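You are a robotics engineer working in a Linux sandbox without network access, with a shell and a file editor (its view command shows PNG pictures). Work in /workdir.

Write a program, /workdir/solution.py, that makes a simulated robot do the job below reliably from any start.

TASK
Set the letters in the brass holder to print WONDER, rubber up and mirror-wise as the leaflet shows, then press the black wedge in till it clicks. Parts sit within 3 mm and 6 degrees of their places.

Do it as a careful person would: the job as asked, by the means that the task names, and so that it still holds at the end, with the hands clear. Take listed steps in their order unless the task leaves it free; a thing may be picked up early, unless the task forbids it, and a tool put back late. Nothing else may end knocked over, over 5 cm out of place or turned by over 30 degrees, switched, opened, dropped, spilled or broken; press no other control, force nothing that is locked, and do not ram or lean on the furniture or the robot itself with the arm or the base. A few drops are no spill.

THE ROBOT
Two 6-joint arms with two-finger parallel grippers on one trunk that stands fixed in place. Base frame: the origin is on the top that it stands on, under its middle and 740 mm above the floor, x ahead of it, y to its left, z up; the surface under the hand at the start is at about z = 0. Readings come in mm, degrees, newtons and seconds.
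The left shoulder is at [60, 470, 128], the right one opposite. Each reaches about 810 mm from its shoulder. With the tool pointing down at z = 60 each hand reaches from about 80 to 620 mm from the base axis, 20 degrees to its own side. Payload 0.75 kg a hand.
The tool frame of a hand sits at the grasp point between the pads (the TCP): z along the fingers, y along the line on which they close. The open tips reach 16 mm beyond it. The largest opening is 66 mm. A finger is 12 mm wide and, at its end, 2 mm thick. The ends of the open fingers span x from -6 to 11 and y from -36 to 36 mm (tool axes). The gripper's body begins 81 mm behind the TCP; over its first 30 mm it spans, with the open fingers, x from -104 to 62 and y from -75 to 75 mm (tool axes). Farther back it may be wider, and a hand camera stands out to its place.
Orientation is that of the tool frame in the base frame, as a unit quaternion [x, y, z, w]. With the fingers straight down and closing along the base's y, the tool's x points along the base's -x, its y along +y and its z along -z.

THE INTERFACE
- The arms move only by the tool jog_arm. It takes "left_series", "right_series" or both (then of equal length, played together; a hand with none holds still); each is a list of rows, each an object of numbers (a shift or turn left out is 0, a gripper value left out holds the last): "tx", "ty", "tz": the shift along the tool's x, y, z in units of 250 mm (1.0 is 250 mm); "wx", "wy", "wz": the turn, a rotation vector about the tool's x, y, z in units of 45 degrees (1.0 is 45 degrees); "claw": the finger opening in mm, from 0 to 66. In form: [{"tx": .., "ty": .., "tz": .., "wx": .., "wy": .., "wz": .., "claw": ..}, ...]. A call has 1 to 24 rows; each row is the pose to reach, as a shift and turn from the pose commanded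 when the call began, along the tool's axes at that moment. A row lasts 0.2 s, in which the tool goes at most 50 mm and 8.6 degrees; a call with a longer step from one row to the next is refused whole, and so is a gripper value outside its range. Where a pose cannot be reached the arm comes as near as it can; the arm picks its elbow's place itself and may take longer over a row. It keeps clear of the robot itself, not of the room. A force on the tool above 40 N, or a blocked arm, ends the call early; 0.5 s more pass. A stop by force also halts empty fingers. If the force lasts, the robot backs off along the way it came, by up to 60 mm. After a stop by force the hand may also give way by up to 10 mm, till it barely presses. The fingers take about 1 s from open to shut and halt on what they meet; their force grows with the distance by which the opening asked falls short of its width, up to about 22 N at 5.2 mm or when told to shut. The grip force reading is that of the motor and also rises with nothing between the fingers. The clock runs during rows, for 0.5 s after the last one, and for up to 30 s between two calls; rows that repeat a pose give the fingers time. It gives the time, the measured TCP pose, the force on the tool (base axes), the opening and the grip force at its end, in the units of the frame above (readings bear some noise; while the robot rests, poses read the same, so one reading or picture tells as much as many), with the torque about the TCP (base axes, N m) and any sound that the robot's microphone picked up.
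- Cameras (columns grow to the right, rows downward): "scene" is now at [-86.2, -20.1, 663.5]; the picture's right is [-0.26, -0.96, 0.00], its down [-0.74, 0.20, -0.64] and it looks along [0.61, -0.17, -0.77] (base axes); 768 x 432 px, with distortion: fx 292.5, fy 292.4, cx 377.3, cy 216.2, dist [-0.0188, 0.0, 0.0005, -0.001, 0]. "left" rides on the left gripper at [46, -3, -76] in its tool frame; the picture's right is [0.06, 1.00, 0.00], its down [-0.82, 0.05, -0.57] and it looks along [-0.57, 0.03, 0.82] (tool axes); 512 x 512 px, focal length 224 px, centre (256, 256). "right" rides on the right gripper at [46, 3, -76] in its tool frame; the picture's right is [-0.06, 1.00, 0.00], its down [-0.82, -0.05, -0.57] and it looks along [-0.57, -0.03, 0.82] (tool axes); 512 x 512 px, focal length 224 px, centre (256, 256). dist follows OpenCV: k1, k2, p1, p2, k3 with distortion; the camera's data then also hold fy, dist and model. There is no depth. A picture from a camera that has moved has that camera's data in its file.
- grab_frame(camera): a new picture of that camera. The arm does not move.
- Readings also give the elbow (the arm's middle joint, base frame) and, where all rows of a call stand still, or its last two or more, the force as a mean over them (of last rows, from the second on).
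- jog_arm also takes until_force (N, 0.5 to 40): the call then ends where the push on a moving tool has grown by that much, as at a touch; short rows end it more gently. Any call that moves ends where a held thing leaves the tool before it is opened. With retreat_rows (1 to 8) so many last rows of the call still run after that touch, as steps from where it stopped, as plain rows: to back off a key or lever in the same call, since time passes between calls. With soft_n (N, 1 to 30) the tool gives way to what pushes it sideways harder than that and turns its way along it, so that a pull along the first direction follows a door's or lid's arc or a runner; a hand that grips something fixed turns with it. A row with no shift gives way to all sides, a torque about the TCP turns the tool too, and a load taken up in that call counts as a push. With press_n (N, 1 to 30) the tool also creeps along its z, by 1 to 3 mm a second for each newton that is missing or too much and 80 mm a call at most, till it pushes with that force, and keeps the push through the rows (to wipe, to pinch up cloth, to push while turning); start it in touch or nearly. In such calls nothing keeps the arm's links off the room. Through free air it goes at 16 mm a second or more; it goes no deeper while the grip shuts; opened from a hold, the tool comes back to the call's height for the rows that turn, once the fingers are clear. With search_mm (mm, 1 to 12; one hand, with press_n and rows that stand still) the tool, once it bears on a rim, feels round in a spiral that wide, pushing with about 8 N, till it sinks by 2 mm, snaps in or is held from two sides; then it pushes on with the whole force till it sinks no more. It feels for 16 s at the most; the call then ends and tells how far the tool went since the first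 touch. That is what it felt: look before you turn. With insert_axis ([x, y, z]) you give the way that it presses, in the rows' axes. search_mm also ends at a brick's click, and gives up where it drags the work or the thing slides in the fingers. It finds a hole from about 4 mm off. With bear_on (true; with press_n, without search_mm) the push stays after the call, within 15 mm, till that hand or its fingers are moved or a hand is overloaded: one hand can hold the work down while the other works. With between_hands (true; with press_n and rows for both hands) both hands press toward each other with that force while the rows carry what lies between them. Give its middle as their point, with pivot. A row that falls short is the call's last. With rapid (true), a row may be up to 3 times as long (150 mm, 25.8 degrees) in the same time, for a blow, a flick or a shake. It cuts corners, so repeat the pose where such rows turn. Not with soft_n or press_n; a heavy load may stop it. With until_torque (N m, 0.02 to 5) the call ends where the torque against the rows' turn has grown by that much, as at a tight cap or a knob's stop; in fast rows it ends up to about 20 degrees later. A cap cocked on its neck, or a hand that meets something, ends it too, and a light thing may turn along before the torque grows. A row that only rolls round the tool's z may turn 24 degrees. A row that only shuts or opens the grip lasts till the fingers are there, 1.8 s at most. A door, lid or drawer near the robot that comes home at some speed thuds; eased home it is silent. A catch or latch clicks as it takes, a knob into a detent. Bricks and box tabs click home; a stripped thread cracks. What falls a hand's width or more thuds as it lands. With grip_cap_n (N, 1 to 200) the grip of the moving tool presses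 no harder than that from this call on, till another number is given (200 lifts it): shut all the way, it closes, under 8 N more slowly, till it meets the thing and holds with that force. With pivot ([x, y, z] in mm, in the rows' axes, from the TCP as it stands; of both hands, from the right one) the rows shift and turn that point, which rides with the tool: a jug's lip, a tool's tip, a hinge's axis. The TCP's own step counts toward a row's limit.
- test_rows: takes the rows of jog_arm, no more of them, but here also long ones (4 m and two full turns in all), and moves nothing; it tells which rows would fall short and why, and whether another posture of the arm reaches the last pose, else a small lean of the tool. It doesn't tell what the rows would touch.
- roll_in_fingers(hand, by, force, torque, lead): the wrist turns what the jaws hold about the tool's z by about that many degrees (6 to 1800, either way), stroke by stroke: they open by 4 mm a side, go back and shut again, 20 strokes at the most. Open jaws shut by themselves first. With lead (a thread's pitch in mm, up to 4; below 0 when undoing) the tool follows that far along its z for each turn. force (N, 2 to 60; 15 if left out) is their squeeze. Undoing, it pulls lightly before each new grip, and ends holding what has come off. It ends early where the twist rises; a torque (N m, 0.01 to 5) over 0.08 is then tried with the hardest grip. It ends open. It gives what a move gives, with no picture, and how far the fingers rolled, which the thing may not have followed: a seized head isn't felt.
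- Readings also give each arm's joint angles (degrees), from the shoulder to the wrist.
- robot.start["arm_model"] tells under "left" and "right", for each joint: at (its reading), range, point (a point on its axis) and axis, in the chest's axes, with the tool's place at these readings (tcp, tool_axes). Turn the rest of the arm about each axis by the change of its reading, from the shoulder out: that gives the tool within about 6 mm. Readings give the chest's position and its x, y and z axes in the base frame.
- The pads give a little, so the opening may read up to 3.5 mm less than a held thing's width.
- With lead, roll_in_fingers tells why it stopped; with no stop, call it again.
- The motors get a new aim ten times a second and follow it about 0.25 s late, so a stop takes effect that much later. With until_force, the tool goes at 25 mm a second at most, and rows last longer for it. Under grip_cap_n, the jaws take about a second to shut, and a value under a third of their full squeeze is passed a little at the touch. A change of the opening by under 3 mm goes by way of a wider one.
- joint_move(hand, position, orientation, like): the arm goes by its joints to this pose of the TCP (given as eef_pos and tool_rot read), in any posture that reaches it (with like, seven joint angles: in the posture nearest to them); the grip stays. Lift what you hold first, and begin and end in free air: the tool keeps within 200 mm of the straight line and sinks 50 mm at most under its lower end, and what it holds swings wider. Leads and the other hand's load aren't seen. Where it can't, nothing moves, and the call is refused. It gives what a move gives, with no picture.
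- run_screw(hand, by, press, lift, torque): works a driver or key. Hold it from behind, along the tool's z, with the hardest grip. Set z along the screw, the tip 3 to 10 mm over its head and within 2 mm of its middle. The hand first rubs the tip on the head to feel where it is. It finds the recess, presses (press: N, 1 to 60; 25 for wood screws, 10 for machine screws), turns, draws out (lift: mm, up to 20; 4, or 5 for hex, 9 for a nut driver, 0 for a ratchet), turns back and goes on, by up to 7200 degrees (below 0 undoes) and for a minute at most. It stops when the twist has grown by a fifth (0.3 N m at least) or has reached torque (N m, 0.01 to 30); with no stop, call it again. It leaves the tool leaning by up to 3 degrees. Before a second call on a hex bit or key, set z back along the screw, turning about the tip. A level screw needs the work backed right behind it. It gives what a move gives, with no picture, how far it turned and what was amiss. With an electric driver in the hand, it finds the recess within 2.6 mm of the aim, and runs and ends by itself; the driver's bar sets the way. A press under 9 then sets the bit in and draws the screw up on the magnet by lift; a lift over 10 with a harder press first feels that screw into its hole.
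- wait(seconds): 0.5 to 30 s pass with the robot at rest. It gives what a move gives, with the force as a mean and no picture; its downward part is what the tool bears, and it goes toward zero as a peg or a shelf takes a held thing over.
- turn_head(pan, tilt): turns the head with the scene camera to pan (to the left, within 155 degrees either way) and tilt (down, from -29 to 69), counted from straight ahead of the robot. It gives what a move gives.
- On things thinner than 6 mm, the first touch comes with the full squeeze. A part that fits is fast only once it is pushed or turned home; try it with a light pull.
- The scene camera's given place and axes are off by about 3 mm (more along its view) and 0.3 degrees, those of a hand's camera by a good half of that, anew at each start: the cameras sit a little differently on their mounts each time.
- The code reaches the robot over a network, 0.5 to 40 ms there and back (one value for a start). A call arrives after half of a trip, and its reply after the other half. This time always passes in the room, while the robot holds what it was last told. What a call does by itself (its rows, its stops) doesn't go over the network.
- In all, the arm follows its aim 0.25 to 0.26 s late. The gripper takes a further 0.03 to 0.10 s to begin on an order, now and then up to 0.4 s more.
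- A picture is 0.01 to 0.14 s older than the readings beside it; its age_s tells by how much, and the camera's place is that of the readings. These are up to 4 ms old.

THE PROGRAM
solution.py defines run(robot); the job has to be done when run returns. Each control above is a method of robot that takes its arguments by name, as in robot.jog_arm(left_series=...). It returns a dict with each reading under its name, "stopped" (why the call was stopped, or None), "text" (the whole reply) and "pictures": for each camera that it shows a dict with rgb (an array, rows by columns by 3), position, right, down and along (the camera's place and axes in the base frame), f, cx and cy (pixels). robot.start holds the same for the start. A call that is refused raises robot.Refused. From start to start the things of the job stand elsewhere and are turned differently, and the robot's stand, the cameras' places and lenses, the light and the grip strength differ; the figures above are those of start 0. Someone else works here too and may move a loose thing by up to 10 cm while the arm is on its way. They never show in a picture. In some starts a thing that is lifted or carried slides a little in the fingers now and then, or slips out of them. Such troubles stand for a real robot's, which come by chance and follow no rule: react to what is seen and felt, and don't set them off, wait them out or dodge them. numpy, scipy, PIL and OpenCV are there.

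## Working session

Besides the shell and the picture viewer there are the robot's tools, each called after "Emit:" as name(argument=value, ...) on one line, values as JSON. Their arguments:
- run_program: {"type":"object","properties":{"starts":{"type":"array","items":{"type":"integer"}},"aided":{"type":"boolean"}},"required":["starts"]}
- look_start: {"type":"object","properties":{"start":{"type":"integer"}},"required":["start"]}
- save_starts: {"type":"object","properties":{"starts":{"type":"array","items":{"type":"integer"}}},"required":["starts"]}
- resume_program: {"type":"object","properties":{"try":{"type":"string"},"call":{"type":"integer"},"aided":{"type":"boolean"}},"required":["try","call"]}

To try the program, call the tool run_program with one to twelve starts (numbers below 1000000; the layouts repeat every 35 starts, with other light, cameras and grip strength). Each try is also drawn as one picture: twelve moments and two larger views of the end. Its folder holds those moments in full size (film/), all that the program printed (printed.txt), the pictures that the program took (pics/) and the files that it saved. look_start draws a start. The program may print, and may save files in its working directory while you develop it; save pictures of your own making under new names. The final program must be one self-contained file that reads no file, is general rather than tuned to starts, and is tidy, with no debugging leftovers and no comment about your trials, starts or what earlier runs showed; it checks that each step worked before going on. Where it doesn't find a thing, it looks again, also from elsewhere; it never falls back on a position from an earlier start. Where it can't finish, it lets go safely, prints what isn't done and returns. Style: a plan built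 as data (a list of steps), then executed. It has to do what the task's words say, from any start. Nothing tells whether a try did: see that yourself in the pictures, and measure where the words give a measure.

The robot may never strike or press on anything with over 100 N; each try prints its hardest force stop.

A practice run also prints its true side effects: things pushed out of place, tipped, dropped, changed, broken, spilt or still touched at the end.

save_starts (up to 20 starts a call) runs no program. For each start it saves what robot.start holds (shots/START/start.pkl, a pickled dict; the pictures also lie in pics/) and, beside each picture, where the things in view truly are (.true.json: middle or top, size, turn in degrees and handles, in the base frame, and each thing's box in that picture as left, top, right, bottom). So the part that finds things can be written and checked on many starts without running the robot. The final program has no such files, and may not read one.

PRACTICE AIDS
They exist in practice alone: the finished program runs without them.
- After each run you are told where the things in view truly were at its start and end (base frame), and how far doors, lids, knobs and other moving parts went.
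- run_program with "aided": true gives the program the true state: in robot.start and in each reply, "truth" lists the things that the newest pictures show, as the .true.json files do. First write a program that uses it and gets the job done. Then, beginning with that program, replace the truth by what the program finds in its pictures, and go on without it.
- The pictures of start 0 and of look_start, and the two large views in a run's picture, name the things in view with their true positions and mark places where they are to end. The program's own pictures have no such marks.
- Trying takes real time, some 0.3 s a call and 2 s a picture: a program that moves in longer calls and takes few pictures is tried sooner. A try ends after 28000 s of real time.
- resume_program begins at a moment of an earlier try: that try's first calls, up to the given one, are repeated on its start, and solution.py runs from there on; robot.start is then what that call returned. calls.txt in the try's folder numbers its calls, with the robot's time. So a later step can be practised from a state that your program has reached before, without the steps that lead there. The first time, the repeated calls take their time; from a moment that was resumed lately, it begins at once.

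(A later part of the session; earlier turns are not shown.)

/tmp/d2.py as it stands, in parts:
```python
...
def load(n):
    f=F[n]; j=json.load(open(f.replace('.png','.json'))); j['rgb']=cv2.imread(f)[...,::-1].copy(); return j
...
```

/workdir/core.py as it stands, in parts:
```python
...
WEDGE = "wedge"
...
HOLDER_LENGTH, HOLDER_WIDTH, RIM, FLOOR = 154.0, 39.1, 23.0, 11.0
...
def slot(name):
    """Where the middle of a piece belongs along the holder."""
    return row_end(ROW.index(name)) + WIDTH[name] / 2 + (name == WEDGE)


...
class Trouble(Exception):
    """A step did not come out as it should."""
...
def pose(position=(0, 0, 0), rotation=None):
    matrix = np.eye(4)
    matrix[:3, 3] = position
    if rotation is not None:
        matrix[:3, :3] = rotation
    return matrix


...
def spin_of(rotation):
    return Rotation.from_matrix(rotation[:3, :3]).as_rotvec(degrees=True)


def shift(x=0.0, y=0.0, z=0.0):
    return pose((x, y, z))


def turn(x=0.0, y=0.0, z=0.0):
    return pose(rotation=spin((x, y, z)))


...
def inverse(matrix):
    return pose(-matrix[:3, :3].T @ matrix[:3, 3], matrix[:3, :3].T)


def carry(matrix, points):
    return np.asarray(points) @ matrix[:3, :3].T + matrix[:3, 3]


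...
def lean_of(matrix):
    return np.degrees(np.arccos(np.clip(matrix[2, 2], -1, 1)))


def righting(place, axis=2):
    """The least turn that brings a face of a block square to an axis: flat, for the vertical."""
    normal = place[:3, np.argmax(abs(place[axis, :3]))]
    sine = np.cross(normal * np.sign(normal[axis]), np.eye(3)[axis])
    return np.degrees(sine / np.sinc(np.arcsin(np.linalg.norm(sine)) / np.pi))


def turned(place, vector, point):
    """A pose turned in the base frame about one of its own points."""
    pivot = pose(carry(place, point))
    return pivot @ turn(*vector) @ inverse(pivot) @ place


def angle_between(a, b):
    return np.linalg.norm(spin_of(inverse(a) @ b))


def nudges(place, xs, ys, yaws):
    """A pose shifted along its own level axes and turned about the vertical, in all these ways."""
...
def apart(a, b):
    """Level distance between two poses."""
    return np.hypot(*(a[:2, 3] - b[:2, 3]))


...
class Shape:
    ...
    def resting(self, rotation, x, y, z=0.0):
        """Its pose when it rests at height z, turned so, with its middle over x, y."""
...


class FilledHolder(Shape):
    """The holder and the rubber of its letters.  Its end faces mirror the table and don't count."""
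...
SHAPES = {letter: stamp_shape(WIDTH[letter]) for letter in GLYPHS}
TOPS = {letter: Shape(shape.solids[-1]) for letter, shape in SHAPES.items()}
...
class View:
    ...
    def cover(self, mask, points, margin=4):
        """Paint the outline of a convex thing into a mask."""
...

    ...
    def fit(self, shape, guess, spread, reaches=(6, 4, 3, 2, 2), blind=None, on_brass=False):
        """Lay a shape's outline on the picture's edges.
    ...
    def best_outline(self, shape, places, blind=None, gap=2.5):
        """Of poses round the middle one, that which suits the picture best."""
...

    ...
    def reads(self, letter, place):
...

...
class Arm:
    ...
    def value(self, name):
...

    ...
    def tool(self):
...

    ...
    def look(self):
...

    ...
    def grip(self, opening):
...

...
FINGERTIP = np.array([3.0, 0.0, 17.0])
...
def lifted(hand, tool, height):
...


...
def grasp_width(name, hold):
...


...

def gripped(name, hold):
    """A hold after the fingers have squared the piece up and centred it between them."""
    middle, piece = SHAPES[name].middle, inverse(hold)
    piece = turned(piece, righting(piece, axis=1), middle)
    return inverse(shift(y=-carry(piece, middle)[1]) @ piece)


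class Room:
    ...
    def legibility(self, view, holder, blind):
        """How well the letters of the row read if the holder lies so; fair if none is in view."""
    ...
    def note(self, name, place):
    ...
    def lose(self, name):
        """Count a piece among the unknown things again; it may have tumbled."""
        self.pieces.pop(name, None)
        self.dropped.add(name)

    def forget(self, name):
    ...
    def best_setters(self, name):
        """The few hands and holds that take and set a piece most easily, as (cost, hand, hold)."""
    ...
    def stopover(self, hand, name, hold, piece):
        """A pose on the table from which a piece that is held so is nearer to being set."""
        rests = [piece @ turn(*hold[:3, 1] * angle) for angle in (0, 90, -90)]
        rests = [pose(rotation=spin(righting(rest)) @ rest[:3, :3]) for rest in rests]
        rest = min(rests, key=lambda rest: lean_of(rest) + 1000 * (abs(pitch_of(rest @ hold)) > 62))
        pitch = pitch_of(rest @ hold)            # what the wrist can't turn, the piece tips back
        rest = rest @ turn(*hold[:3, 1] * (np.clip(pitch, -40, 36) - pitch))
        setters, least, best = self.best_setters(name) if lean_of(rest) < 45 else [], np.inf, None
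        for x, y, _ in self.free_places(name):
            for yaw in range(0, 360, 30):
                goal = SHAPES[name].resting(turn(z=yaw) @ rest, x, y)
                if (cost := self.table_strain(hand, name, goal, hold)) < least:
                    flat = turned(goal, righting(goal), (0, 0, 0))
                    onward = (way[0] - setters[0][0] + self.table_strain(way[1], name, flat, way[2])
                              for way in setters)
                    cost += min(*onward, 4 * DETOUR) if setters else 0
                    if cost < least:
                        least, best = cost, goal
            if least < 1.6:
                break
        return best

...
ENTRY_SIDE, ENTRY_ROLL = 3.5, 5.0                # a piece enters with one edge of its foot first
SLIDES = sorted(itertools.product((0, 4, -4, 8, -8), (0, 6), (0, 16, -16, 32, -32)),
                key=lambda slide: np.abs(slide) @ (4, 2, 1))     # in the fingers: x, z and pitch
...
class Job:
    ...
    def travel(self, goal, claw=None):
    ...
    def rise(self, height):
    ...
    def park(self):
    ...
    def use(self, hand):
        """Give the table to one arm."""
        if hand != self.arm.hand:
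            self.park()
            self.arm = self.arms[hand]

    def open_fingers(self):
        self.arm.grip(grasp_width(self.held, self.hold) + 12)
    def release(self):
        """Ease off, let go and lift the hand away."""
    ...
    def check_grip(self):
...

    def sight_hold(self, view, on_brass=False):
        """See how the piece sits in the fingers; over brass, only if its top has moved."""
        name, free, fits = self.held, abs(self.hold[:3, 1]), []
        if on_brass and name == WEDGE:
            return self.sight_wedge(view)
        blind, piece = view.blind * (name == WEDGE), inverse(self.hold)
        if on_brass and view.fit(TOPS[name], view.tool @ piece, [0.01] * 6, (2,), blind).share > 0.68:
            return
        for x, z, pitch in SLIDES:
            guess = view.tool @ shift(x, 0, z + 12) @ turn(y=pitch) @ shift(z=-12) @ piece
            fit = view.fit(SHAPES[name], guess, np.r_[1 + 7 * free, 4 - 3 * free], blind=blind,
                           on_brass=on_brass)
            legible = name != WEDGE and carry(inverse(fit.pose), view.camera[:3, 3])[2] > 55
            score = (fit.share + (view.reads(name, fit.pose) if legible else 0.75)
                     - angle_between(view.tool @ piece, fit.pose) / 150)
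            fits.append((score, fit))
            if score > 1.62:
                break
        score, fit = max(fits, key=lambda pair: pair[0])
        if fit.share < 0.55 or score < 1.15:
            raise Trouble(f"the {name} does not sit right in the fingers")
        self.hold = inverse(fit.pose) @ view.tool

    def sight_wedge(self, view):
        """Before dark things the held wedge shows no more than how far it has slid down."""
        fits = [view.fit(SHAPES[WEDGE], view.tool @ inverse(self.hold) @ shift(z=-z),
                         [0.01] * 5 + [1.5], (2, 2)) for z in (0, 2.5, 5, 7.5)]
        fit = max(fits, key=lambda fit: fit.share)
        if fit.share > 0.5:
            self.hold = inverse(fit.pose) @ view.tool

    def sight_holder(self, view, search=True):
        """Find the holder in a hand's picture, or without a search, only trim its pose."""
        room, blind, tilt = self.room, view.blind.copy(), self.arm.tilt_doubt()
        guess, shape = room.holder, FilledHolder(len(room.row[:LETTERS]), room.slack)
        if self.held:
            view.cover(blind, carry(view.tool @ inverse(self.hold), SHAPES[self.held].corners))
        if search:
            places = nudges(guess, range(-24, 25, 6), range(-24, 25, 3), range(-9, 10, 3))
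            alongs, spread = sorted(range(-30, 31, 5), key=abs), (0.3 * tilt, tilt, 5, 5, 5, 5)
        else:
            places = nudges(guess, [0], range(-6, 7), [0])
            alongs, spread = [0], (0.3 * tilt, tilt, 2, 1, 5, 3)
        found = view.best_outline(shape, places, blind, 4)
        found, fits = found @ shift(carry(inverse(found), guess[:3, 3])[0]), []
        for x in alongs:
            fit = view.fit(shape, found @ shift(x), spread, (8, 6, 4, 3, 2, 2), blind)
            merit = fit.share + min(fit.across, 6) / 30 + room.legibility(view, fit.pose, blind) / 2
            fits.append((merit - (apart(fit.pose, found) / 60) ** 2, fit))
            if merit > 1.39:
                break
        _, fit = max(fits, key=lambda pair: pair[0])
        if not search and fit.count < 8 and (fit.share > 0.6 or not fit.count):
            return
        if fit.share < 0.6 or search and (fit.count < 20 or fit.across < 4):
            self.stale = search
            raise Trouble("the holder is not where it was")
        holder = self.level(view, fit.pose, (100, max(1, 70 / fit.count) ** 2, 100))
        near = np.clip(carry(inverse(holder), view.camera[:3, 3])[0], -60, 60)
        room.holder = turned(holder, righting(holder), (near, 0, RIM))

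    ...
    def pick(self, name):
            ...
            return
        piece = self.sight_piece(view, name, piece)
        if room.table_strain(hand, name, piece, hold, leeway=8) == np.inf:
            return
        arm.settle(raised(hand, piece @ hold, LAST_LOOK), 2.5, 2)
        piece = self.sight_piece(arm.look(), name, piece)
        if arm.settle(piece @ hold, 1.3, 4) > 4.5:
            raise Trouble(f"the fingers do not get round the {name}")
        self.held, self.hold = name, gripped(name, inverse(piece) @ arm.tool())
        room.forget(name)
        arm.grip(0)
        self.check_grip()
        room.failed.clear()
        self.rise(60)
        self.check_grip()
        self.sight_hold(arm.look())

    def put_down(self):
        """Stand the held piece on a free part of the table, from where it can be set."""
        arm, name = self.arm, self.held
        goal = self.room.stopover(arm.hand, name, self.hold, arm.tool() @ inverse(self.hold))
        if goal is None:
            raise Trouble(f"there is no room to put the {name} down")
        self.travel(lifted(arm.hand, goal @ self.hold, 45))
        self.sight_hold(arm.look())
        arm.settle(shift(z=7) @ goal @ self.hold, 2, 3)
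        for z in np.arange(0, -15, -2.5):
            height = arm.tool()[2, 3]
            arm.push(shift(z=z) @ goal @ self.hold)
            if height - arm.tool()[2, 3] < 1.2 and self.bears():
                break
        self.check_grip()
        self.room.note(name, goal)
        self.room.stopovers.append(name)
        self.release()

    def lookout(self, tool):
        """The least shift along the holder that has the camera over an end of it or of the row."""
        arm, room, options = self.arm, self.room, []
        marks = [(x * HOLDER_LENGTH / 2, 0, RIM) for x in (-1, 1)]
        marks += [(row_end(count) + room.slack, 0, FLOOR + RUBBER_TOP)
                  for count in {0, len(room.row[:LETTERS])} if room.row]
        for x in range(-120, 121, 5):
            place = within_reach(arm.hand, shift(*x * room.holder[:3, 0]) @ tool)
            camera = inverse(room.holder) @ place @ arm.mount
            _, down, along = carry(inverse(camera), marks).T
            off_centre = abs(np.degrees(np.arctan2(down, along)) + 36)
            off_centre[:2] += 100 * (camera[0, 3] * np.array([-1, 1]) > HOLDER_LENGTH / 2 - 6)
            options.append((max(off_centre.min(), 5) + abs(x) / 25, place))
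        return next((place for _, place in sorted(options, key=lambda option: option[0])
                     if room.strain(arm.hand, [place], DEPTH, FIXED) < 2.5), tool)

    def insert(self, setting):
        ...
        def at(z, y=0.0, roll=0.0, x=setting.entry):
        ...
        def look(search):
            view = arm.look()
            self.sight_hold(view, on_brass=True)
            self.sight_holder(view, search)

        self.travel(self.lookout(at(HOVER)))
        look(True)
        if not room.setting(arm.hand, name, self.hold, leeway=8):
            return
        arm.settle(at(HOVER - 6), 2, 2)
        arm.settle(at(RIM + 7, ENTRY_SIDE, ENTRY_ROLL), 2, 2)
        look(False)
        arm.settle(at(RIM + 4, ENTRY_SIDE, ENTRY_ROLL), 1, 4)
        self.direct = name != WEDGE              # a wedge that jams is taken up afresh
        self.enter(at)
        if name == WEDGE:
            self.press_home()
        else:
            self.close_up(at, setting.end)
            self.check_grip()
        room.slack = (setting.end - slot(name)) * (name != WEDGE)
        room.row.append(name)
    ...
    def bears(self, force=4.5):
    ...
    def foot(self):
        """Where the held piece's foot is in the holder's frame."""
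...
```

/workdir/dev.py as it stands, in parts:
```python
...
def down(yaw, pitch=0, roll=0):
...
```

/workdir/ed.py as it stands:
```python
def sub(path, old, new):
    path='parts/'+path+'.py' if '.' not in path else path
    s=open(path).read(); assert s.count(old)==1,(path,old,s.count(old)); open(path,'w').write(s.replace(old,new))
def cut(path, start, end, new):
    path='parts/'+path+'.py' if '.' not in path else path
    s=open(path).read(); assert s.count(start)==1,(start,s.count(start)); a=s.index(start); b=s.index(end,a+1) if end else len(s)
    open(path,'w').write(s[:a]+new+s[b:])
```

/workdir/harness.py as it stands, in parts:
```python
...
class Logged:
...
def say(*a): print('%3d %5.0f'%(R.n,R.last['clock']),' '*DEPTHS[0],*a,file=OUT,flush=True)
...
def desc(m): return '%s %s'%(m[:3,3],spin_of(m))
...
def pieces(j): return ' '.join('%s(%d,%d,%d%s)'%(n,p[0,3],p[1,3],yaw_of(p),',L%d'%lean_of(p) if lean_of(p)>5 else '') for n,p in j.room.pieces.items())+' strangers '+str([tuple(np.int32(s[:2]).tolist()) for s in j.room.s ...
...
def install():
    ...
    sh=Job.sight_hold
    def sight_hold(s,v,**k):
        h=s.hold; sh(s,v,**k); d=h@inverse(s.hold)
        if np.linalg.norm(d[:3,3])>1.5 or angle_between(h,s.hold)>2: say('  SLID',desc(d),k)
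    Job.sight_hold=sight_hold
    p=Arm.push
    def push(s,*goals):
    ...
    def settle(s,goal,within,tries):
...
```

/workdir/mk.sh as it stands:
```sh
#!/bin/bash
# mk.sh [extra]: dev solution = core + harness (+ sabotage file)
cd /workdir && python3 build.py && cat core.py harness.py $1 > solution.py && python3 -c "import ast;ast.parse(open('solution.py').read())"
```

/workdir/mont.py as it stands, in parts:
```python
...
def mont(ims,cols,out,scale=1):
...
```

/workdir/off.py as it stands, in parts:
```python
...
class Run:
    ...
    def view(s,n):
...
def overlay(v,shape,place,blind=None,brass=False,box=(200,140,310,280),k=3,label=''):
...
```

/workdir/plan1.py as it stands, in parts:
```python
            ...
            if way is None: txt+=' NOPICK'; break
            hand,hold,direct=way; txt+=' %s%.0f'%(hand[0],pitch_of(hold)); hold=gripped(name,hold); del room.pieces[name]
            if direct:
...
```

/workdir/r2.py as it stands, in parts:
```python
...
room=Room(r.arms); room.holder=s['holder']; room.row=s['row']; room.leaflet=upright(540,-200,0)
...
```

```bash
cd /workdir; cat q4.py; grep -c "settle left" runs/02[24]_start*/res.txt; grep "settle left" runs/024_start29/res.txt; sed -n '/^2[67][0-9] .*insert O/,/^30[0-9]/p' runs/024_start29/res.txt | cut -c1-200; python3 pic.py 24.29:233,275,280 24.31:8,10 24.33:369
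```

```text
import pickle,glob,sys; from core import *
np.set_printoptions(suppress=True,precision=2,linewidth=200)
def rd(o,h): return pose(o[h+'_eef_pos'],Rotation.from_quat(o[h+'_tool_rot']).as_matrix())
D=[]
for f in sorted(glob.glob('runs/'+sys.argv[1]+'_*/log.pkl')):
    st,log=pickle.load(open(f,'rb')); cmd={h:rd(st,h) for h in SIDE}; last=st; ok={h:True for h in SIDE}
    for n,name,k,o in log:
        if name=='jog_arm':
            for h in SIDE:
                if h+'_series' in k:
                    rows=[cmd[h]@pose(np.array([r['tx'],r['ty'],r['tz']])*250,spin(np.array([r['wx'],r['wy'],r['wz']])*45)) for r in k[h+'_series']]
                    cmd[h]=rows[-1]
                    if o['stopped'] or 'out of reach' in o['text']: ok[h]=False
                    if ok[h] and len(rows)>=3 and 'claw' not in k[h+'_series'][0]:
                        J=[joints_for(h,r) for r in rows]
                        same=[i for i in range(len(J)-1) if np.allclose(J[i],J[i+1],atol=1e-6)]
                        if same and len(J)-same[-1]<=4:
                            lead,centre=J[same[-1]],J[-1]; a,b=joints_for(h,rd(last,h)),joints_for(h,rd(o,h))
                            p=forward(h,b).points-SHOULDER[h]; e,w=p[[2,4]]@spin((0,0,b[0]))[:,0]; load=(0.8*e+1.5*w)/1000
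                            D.append((f.split('/')[1][1:],h,load,a,b,lead,centre,e,w))
        if name=='joint_move':
            cmd[k['hand']]=pose(k['position'],Rotation.from_quat(k['orientation']).as_matrix()); ok[k['hand']]=True
        if 'right_eef_pos' in o: last=o
pickle.dump(D,open('my/lag.pkl','wb'))
for key in sorted({d[:2] for d in D}):
    E=[d for d in D if d[:2]==key]; out=[]
    if len(E)<15: continue
    for j in (0,1,2,4):
      for sg in (1,-1):
        v=[(d[5][j]-d[4][j],d[2]) for d in E if sg*(d[4][j]-d[3][j])>0.3 and sg*(d[5][j]-d[6][j])>0.05]
        if j==1: out.append('%5.2f±%.2f'%(np.median([a/b for a,b in v]),np.std([a/b for a,b in v])) if v else '    -     ')
        else: out.append('%5.2f±%.2f'%(np.median([a for a,b in v]),np.std([a for a,b in v])) if v else '    -     ')
      out.append('|')
    print('%-11s%-5s'%key,'L%.2f'%np.median([d[2] for d in E]),*out)
runs/022_start12/res.txt:1
runs/022_start14/res.txt:1
runs/022_start18/res.txt:0
runs/022_start20/res.txt:3
runs/022_start22/res.txt:2
runs/022_start24/res.txt:0
runs/022_start26/res.txt:1
runs/022_start27/res.txt:0
runs/022_start28/res.txt:0
runs/022_start31/res.txt:0
runs/024_start14/res.txt:0
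runs/024_start18/res.txt:2
runs/024_start29/res.txt:11
runs/024_start30/res.txt:1
runs/024_start31/res.txt:0
runs/024_start32/res.txt:2
runs/024_start33/res.txt:0
runs/024_start34/res.txt:2
134   268     settle left 3.9 of 2.5 after 2
139   273     settle left 1.6 of 1.3 after 4
149   293     settle left 2.6 of 2.0 after 2
185   352     settle left 2.3 of 1.0 after 4
270   516     settle left 2.8 of 1.3 after 4
277   528     settle left 3.3 of 2.0 after 2
279   531     settle left 2.4 of 2.0 after 2
360   681     settle left 4.1 of 2.5 after 2
369   693     settle left 3.5 of 2.0 after 2
371   695     settle left 8.1 of 2.0 after 2
376   700     settle left 7.1 of 1.0 after 4
273   520  insert O cost 0.5 slack 0 entry 38
275   525     SLID [-0.4 -0.2 -2.9] [-0.5 -0.4 -0. ] {'on_brass': True}
275   525   sight_holder -> piece [-13.1 -11.1  59. ] [  -1.3    2.3 -178.6] TRUE O dxyz [-20.5 -11.   58. ] yaw 2 tilt 2
277   528     settle left 3.3 of 2.0 after 2
279   531     settle left 2.4 of 2.0 after 2
280   531   sight_holder -> piece [35.   1.  27.8] [   0.2    7.5 -179.7] TRUE O dxyz [29.5  0.1 27. ] yaw 1 tilt 4
283   534     push piece [37.8  5.1 24.1] [  0.3  -8.9 179.7] F [-0.7 -0.2  0.1] w 20.9
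284   535     push piece [37.9  5.  22.4] [  0.7  -9.7 179.4] F [-0.1 -0.5  8.2] w 20.9
285   537     push piece [38.5 -0.8 21.8] [  -0.4    7.5 -179.8] F [-0.4  0.2 -0.6] w 20.9
286   538     push piece [38.8 -0.4 18.3] [   0.3    0.4 -180. ] F [ 0.9 -2.2  0.8] w 20.9
287   539     push piece [36.7  0.4 12.9] [  -0.5    1.2 -179.9] F [-1.7  2.1  0.1] w 20.9
289   546     push piece [ 3.6  0.6 12.5] [ -0.9   0.7 179.7] F [ 6.  -8.7  1.7] w 20.9
290   550     push piece [ 2.4  1.7 13.1] [ -1.1   1.  179.3] F [ 7.4 -8.5  2.7] w 20.9
296   562  sight_holder -> [430.3  39.6  -0.7] [   0.    -0.  -172.4] 
296   562  check_row -> slack 0.5 TRUE O dxyz [ 0.3  0.2 11. ] yaw 0 tilt 0
296   562  pick W
299   571   study -> S(337,-404,88) wedge(353,-274,158) W(298,-102,-36) A(268,-10,-90) strangers [(393, 207), (427, 71), (313, 226), (304, 216)] off [-0.  -0.6 -0.6 -0.8  1.1 -1.1]
299   571   sight_piece -> [ 299.  -103.    -0.8] [  0.   -0.  -36.5] true [ 299. -109.    0.] [  0.   0. -36.]
302   575   sight_piece -> [ 297.9 -104.4   -1.7] [ -0.   -0.  -36.8] true [ 299. -109.    0.] [  0.   0. -36.]
```

View /workdir/my/m1.png

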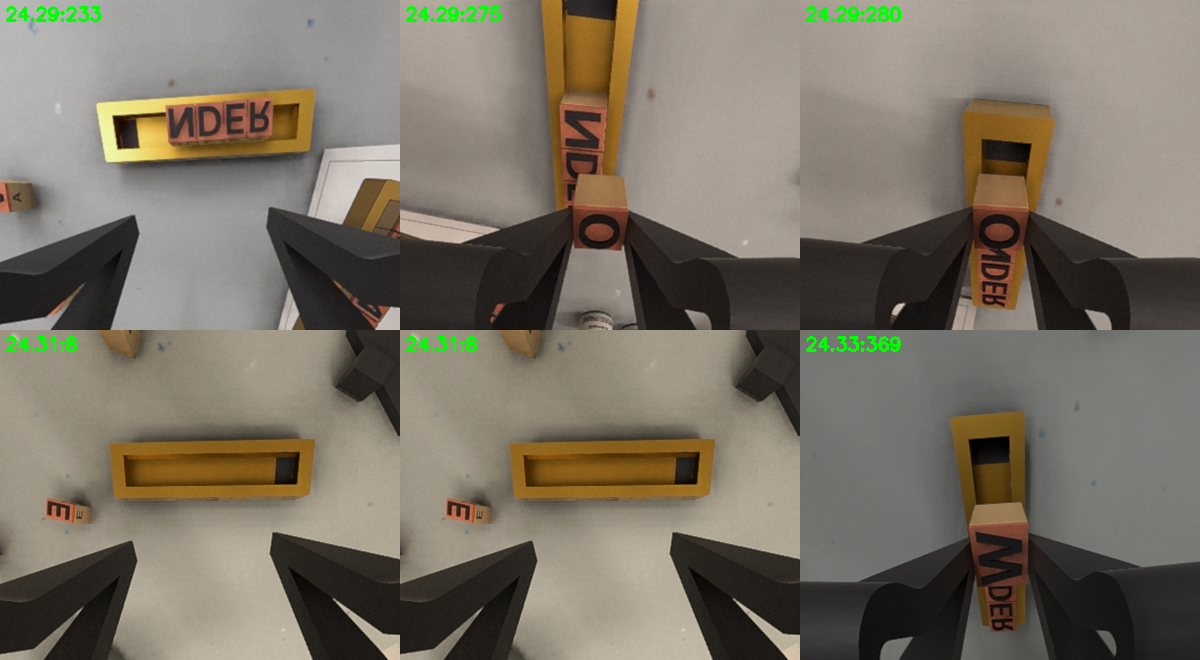

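```bash
cd /workdir; python3 q4.py 024; cat > r1.py <<'E'
from off import *
import core
r=Run(sys.argv[1]); REC=pickle.load(open(f'runs/{r.run}/rec.pkl','rb'))
for n,name,a,k,s in REC:
    if name=='sight_holder' and n==int(sys.argv[2]):
        v=r.view(n); v.camera=s['camera']; v.tool=s['tool']
        blind=v.blind.copy()
        if s['held']: v.cover(blind, carry(v.tool@inverse(s['hold']), SHAPES[s['held']].corners))
        guess,shape=s['holder'],FilledHolder(len(s['row']),s['slack'])
        places = nudges(guess, range(-24, 25, 6), range(-24, 25, 3), range(-9, 10, 3))
        found=v.best_outline(shape,places,blind,4); print((inverse(guess)@found)[:3,3]); found=found @ shift(carry(inverse(found), guess[:3, 3])[0])
        print(n,s['row'],s['slack'],s['tilt'])
        ims=[]
        for x in sorted(range(-30,31,5),key=abs):
            f=v.fit(shape,found@shift(x),(0.3*s['tilt'],s['tilt'],5,5,5,5),(8,6,4,3,2,2),blind)
            print(x,'%.2f %d %d'%f[1:],(inverse(guess)@f.pose)[:3,3],spin_of(inverse(guess)@f.pose),['%.2f'%v.reads(l,f.pose@shift(slot(l)+s['slack'],0,FLOOR)) for l in s['row']])
            if x in(0,-10) : ims.append(overlay(v,shape,f.pose,blind,box=eval(sys.argv[3]),label=str(x)))
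        mont(ims,2,f'my/m1.png',1)
E
python3 r1.py 24.31 8 150,80,390,200
```

```text
24_start14 right L0.44  0.23±0.07 -0.15±0.16 | -0.15±0.34 -2.11±0.32 | -0.02±0.15 -0.85±0.20 |  0.25±0.19 -0.13±0.14 |
24_start18 right L0.35 -0.03±0.20 -0.27±0.14 | -0.11±0.67 -2.32±1.00 |  0.07±0.33 -0.85±0.17 |  0.06±0.11 -0.26±0.16 |
24_start29 left  L0.98  0.06±0.13 -0.14±0.11 | -0.32±0.40 -2.29±0.56 |  0.04±0.61 -0.79±0.54 |  0.15±0.24 -0.28±0.29 |
24_start29 right L0.81  0.15±0.11 -0.19±0.09 | -0.52±0.33 -2.37±0.35 | -0.05±0.37 -1.03±0.33 |  0.31±0.27  0.11±0.28 |
24_start30 right L0.51  0.13±0.12 -0.19±0.11 | -0.11±0.36 -2.45±0.28 |  0.02±0.18 -0.84±0.18 |  0.16±0.20 -0.26±0.23 |
24_start31 right L0.42  0.11±0.17 -0.14±0.12 | -0.01±0.33 -2.68±0.45 | -0.02±0.17 -0.88±0.17 |  0.33±0.18 -0.17±0.13 |
24_start32 right L0.52  0.05±0.06 -0.11±0.14 | -0.12±0.38 -2.44±0.95 |  0.09±0.31 -0.87±0.14 |  0.13±0.18 -0.28±0.16 |
24_start33 right L0.60  0.07±0.12 -0.20±0.12 | -0.25±0.27 -2.46±0.29 |  0.05±0.20 -0.92±0.14 |  0.26±0.15 -0.14±0.14 |
24_start34 right L0.59  0.12±0.13 -0.17±0.11 | -0.32±0.24 -2.32±0.29 |  0.07±0.15 -0.86±0.16 |  0.28±0.18 -0.24±0.14 |
[-6.  9.  0.]
8 [] 0.0 4.194397087843322
0 0.90 80 10 [ -9.1   5.2 -16. ] [-0.5  0.8 -2.9] []
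-5 0.82 76 20 [-4.9  8.7 -6.4] [ 2.8  1.4 -3.1] []
5 0.79 70 1 [  4.2   4.6 -15. ] [-1.4  0.6 -2.8] []
-10 0.89 79 9 [ -1.7   4.8 -15.6] [-0.8  0.8 -2.9] []
10 0.79 70 1 [  4.3   4.6 -14.8] [-1.6  0.7 -2.8] []
-15 0.79 71 1 [-15.5   5.6 -14.8] [-1.3  1.  -3. ] []
15 0.78 69 6 [ 19.6   3.8 -15.7] [-1.   0.4 -2.8] []
-20 0.79 71 1 [-15.6   5.6 -14.6] [-1.5  1.  -3. ] []
20 0.78 69 6 [ 19.6   3.8 -15.5] [-1.2  0.5 -2.8] []
-25 0.73 66 0 [-25.2   6.1 -14.7] [-1.3  1.  -3. ] []
25 0.78 69 6 [ 19.7   3.8 -15.4] [-1.3  0.5 -2.8] []
-30 0.71 64 0 [-30.2   6.3 -14.7] [-1.3  1.  -3. ] []
30 0.66 59 0 [ 29.9   3.3 -15.3] [-1.4  0.8 -2.8] []
```

View /workdir/my/m1.png

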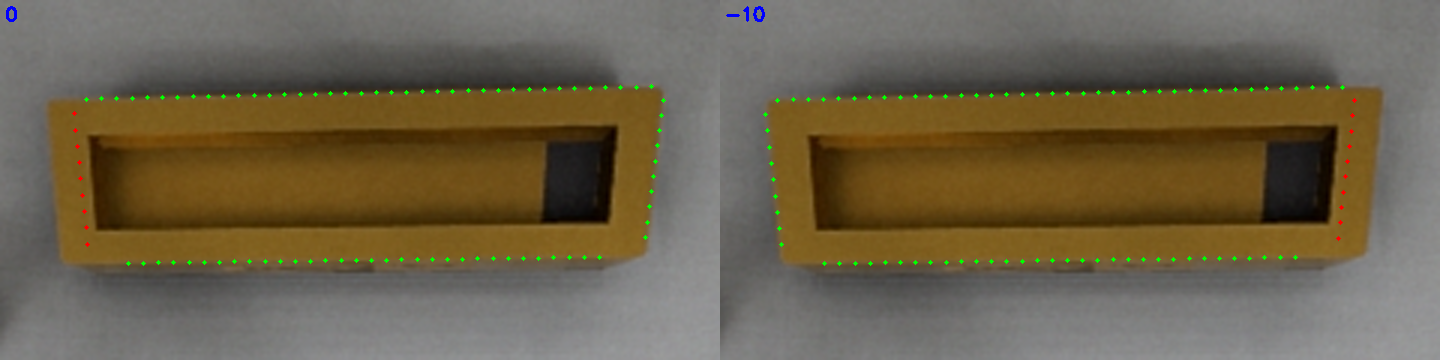

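```bash
cd /workdir; python3 - <<'E'
from off import *
np.set_printoptions(precision=2)
D=pickle.load(open('my/lag.pkl','rb'))
E=[d for d in D if d[0]=='24_start29' and d[1]=='left']
for d in E[-26:]:
    print('load %.2f'%d[2],'from',d[3][1:3],'to',d[4][1:3],'lead-to',(d[5]-d[4])[1:3],'centre-to',(d[6]-d[4])[1:3])
E
```

```text
load 1.04 from [48.75 51.52] to [45.74 46.08] lead-to [-2.35 -0.79] centre-to [-1.29 -0.36]
load 0.96 from [38.33 58.89] to [36.24 64.22] lead-to [-1.93 -0.83] centre-to [-0.95 -1.26]
load 0.96 from [36.24 64.22] to [36.3  63.14] lead-to [-1.24 -0.48] centre-to [-1.24 -0.05]
load 0.94 from [36.3  63.14] to [34.54 71.76] lead-to [-2.29 -0.09] centre-to [-1.33 -0.52]
load 0.94 from [34.54 71.76] to [34.54 71.63] lead-to [-1.15 -1.27] centre-to [-1.15 -0.84]
load 0.94 from [34.54 71.63] to [34.42 71.76] lead-to [-1.02 -0.78] centre-to [-1.02 -0.78]
load 0.94 from [34.42 71.76] to [34.52 71.95] lead-to [-1.23 -0.18] centre-to [-1.23 -0.61]
load 1.01 from [43.34 58.37] to [43.38 58.3 ] lead-to [-1.28 -0.59] centre-to [-1.28 -0.59]
load 1.00 from [43.37 58.28] to [40.39 52.58] lead-to [-2.1  -0.79] centre-to [-1.07 -0.36]
load 0.53 from [39.93 45.54] to [-4.44 95.17] lead-to [-1.37  0.04] centre-to [-1.37  0.04]
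load 0.53 from [  6.39 104.35] to [-4.32 94.95] lead-to [-1.49  0.26] centre-to [-1.49  0.26]
load 1.06 from [43.63 44.2 ] to [48.93 46.82] lead-to [-1.51  1.18] centre-to [-2.59  0.75]
load 1.05 from [48.93 46.82] to [48.38 47.29] lead-to [-3.1   1.01] centre-to [-2.03  0.58]
load 1.05 from [48.38 47.29] to [48.4  51.49] lead-to [-1.3   0.74] centre-to [-1.3   0.31]
load 1.05 from [48.39 51.47] to [47.79 42.38] lead-to [-3.36  0.41] centre-to [-2.29  0.84]
load 1.01 from [41.76 54.09] to [42.13 52.33] lead-to [-1.6   0.36] centre-to [-1.6   0.79]
load 1.01 from [42.13 52.33] to [42.29 53.07] lead-to [-3.36  1.84] centre-to [-2.34  1.41]
load 0.98 from [42.29 53.07] to [39.44 63.8 ] lead-to [-3.18  0.84] centre-to [-2.18  0.41]
load 0.98 from [39.44 63.8 ] to [39.41 63.8 ] lead-to [-3.16  0.94] centre-to [-2.16  0.51]
load 0.98 from [39.41 63.8 ] to [39.48 64.05] lead-to [-3.22  1.31] centre-to [-2.23  0.88]
load 0.98 from [39.48 64.05] to [39.28 64.79] lead-to [-3.02  0.81] centre-to [-2.03  0.38]
load 0.98 from [39.28 64.79] to [39.18 64.53] lead-to [-2.93  0.08] centre-to [-1.93  0.51]
load 0.98 from [39.18 64.53] to [39.17 64.57] lead-to [-2.91  0.46] centre-to [-1.92  0.46]
load 1.03 from [44.8  56.17] to [45.08 55.53] lead-to [-1.53  1.13] centre-to [-1.53  1.13]
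load 1.03 from [45.2  55.45] to [44.9 47.1] lead-to [-3.36  0.65] centre-to [-2.31  1.08]
load 0.54 from [41.86 43.57] to [-4.09 95.32] lead-to [-1.73 -0.09] centre-to [-1.73 -0.09]
```

```bash
cd /workdir; cat > e2.py <<'E'
from ed import *
sub('p5','''            self.park()
            self.arm = self.arms[hand]
''','''            self.park()
            self.arm = self.arms[hand]
            self.arm.adrift = True               # a stop of one arm resets the other's command too
''')
sub('p5','''            merit = fit.share + min(fit.across, 6) / 30 + room.legibility(view, fit.pose, blind) / 2
            fits.append((merit - (apart(fit.pose, found) / 60) ** 2, fit))
            if merit > 1.39:
                break
''','''            merit = (fit.share + min(fit.across, 6) / 30 + room.legibility(view, fit.pose, blind) / 2
                     - np.square((fit.pose - found)[:3, 3] / (60, 60, 40)).sum())
            fits.append((merit, fit))
            if merit > 1.39:
                break
''')
sub('p4','''def gripped(name, hold):
    """A hold after the fingers have squared the piece up and centred it between them."""
    middle, piece = SHAPES[name].middle, inverse(hold)
    piece = turned(piece, righting(piece, axis=1), middle)
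    return''','''def gripped(name, hold, opening):
    """A hold after the fingers have centred the piece and, if they have shut so far, squared it."""
    middle, piece = SHAPES[name].middle, inverse(hold)
    square = turned(piece, righting(piece, axis=1), middle)
    if opening < grasp_width(name, inverse(square)) + 0.5:
        piece = square
    return''')
sub('p5','''        self.held, self.hold = name, gripped(name, inverse(piece) @ arm.tool())
        room.forget(name)
        arm.grip(0)
        self.check_grip()
        room.failed.clear()
        self.rise(60)
        self.check_grip()
        self.sight_hold(arm.look())
''','''        self.held, self.hold = name, inverse(piece) @ arm.tool()
        room.forget(name)
        arm.grip(0)
        self.hold = gripped(name, self.hold, arm.value("grip_width"))
        self.check_grip()
        room.failed.clear()
        self.rise(60)
        self.check_grip()
        self.direct &= self.sight_hold(arm.look())
''')
cut('p5','    def sight_hold(','    def sight_holder(','''    def sight_hold(self, view, on_brass=False):
        """See how the piece sits in the fingers; tells whether that could be made out."""
        name, free, fits = self.held, abs(self.hold[:3, 1]), []
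        blind, piece = view.blind * (name == WEDGE), inverse(self.hold)
        if on_brass and name == WEDGE:
            self.sight_wedge(view)
            return True
        if on_brass and view.fit(TOPS[name], view.tool @ piece, [0.01] * 6, (2,), blind).share > 0.68:
            return True
        for x, z, pitch in SLIDES:
            guess = view.tool @ shift(x, 0, z + 12) @ turn(y=pitch) @ shift(z=-12) @ piece
            fit = view.fit(SHAPES[name], guess, np.r_[1 + 7 * free, 4 - 3 * free], blind=blind,
                           on_brass=on_brass)
            legible = name != WEDGE and carry(inverse(fit.pose), view.camera[:3, 3])[2] > 55
            score = (fit.share + (view.reads(name, fit.pose) if legible else 0.75)
                     - angle_between(view.tool @ piece, fit.pose) / 150)
            fits.append((score, fit))
            if score > 1.62:
                break
        score, fit = max(fits, key=lambda pair: pair[0])
        if fit.share < 0.55 or score < 1.15:
            return False
        self.hold = inverse(fit.pose) @ view.tool
        return True

    def sight_wedge(self, view):
        """Before dark things the held wedge shows no more than how far it has slid down."""
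        fits = [view.fit(SHAPES[WEDGE], view.tool @ inverse(self.hold) @ shift(z=-z),
                         [0.01] * 5 + [1.5], (2, 2)) for z in (0, 2.5, 5, 7.5)]
        fit = max(fits, key=lambda fit: fit.share)
        if fit.share > 0.5:
            self.hold = inverse(fit.pose) @ view.tool

''')
cut('p5','        self.travel(lifted(arm.hand, goal @ self.hold, 45))','    def lookout(','''        self.travel(lifted(arm.hand, goal @ self.hold, 45))
        sure = self.sight_hold(arm.look())
        top = 7 if sure else 17
        arm.settle(shift(z=top) @ goal @ self.hold, 2, 3)
        for z in np.arange(top - 7, -15, -2.5):
            height = arm.tool()[2, 3]
            arm.push(shift(z=z) @ goal @ self.hold)
            if height - arm.tool()[2, 3] < 1.2 and self.bears():
                break
        self.check_grip()
        self.room.note(name, goal)
        self.room.stopovers.append(name)
        if not sure:
            self.room.lose(name)
        self.release()

''')
sub('p4','''        self.pieces.pop(name, None)
        self.dropped.add(name)
''','''        if name in self.pieces:
            point = self.middle(name)
            self.forget(name)
            self.spots.append(point)
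        self.dropped.add(name)
''')
sub('p4','''        setters, least, best = self.best_setters(name) if lean_of(rest) < 45 else [], np.inf, None
''','''        z = max(0, 7 - carry(SHAPES[name].resting(rest, 0, 0) @ hold, FINGERTIP)[2])
        setters, least, best = self.best_setters(name) if lean_of(rest) < 45 else [], np.inf, None
''')
sub('p4','resting(turn(z=yaw) @ rest, x, y)','resting(turn(z=yaw) @ rest, x, y, z)')
sub('p5','''            self.sight_hold(view, on_brass=True)
            self.sight_holder(view, search)
''','''            if not self.sight_hold(view, on_brass=True):
                self.direct = False
                raise Trouble(f"the {name} does not sit right in the fingers")
            self.sight_holder(view, search)
''')
sub('p5','''        arm.settle(at(RIM + 7, ENTRY_SIDE, ENTRY_ROLL), 2, 2)
''','''        arm.settle(at(RIM + 7, ENTRY_SIDE, ENTRY_ROLL), 2, 2)
        if self.foot()[2] > RIM + 13:
            raise Trouble(f"something is in the way of the {name}")
''')
sub('plan1.py','gripped(name,hold)','gripped(name,hold,0)')
sub('harness.py','''        h=s.hold; sh(s,v,**k); d=h@inverse(s.hold)
''','''        h=s.hold; ok=sh(s,v,**k); d=h@inverse(s.hold)
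        if not ok: say('  HOLD UNSURE',k)
''')
sub('harness.py','''say('  SLID',desc(d),k)
''','''say('  SLID',desc(d),k)
        return ok
''')
E
python3 e2.py; ./mk.sh; python3 r2.py | head -12; python3 q7.py 24.31 24.18 24.32
```

```text
[[-0.7  0.   0.8 -4.8]
 [ 0.   1.   0.  -0.3]
 [-0.8  0.  -0.7 14.2]
 [ 0.   0.   0.   1. ]] -48.84363816443518 [ 6.  -0.1  0.7]
36.01392857568188
[[  0.   -1.    0.  289.9]
 [  1.    0.    0.2 -92.3]
 [ -0.2   0.    1.    7.2]
 [  0.    0.    0.    1. ]]
[(np.float64(0.0), np.float64(-48.843638164435404)), (np.float64(89.99999999999977), np.float64(41.14909941788498)), (np.float64(90.00000000000023), np.float64(-138.85090058211503))]
[[  -0.4   -0.8    0.3  277.6]
 [  -0.6    0.5    0.5 -104.2]
024_start31 8 () None ok moved [-4.4  7.5 -6.4] vs old result [-4.7  1.3  9.7] ERR [0. 0. 0.]
024_start31 87 (False,) D ok moved [-1.6  1.7 -1.2] vs old result [-2.4  0.   0.1] ERR [ 2.8  0.5 -3.1]
024_start31 168 (False,) W ok moved [ 0.   1.9 -0.6] vs old result [-0.   0.   0.1] ERR [ 2.6  0.1 -2.3]
024_start18 7 () None ok moved [-11.4 -25.1  -4.4] vs old result [-4.5  0.9  0.8] ERR [0. 0. 0.]
024_start18 212 (True,) O ok moved [0.9 0.1 0.5] vs old result [17.6  0.   0.1] ERR [ 1.3 -0.4 -3.1]
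024_start18 216 (False,) O ok moved [ 0.8  2.1 -1.1] vs old result [-0.  0.  0.] ERR [14.6 -0.3 -1.6]
024_start18 251 (True,) O ok moved [ 9.2 -2.4  1. ] vs old result [ 5.  -0.  -0.1] ERR [ 2.3 -0.2 -3.4]
024_start18 254 (False,) O ok moved [0.2 1.1 1.3] vs old result [-0. -0.  0.] ERR [ 7.7 -0.7 -3.1]
024_start32 140 (True,) O ok moved [ 1.1 -2.6  0.4] vs old result [18.2 -0.   0.1] ERR [ 0.9 -1.5 -2.7]
024_start32 144 (False,) O ok moved [ 1.4 -2.1  0.8] vs old result [ 0. -0. -0.] ERR [18.4 -0.3 -2. ]
38 [ 1.3 -0.2 -2.1] [3.9 1.  0.9]
```

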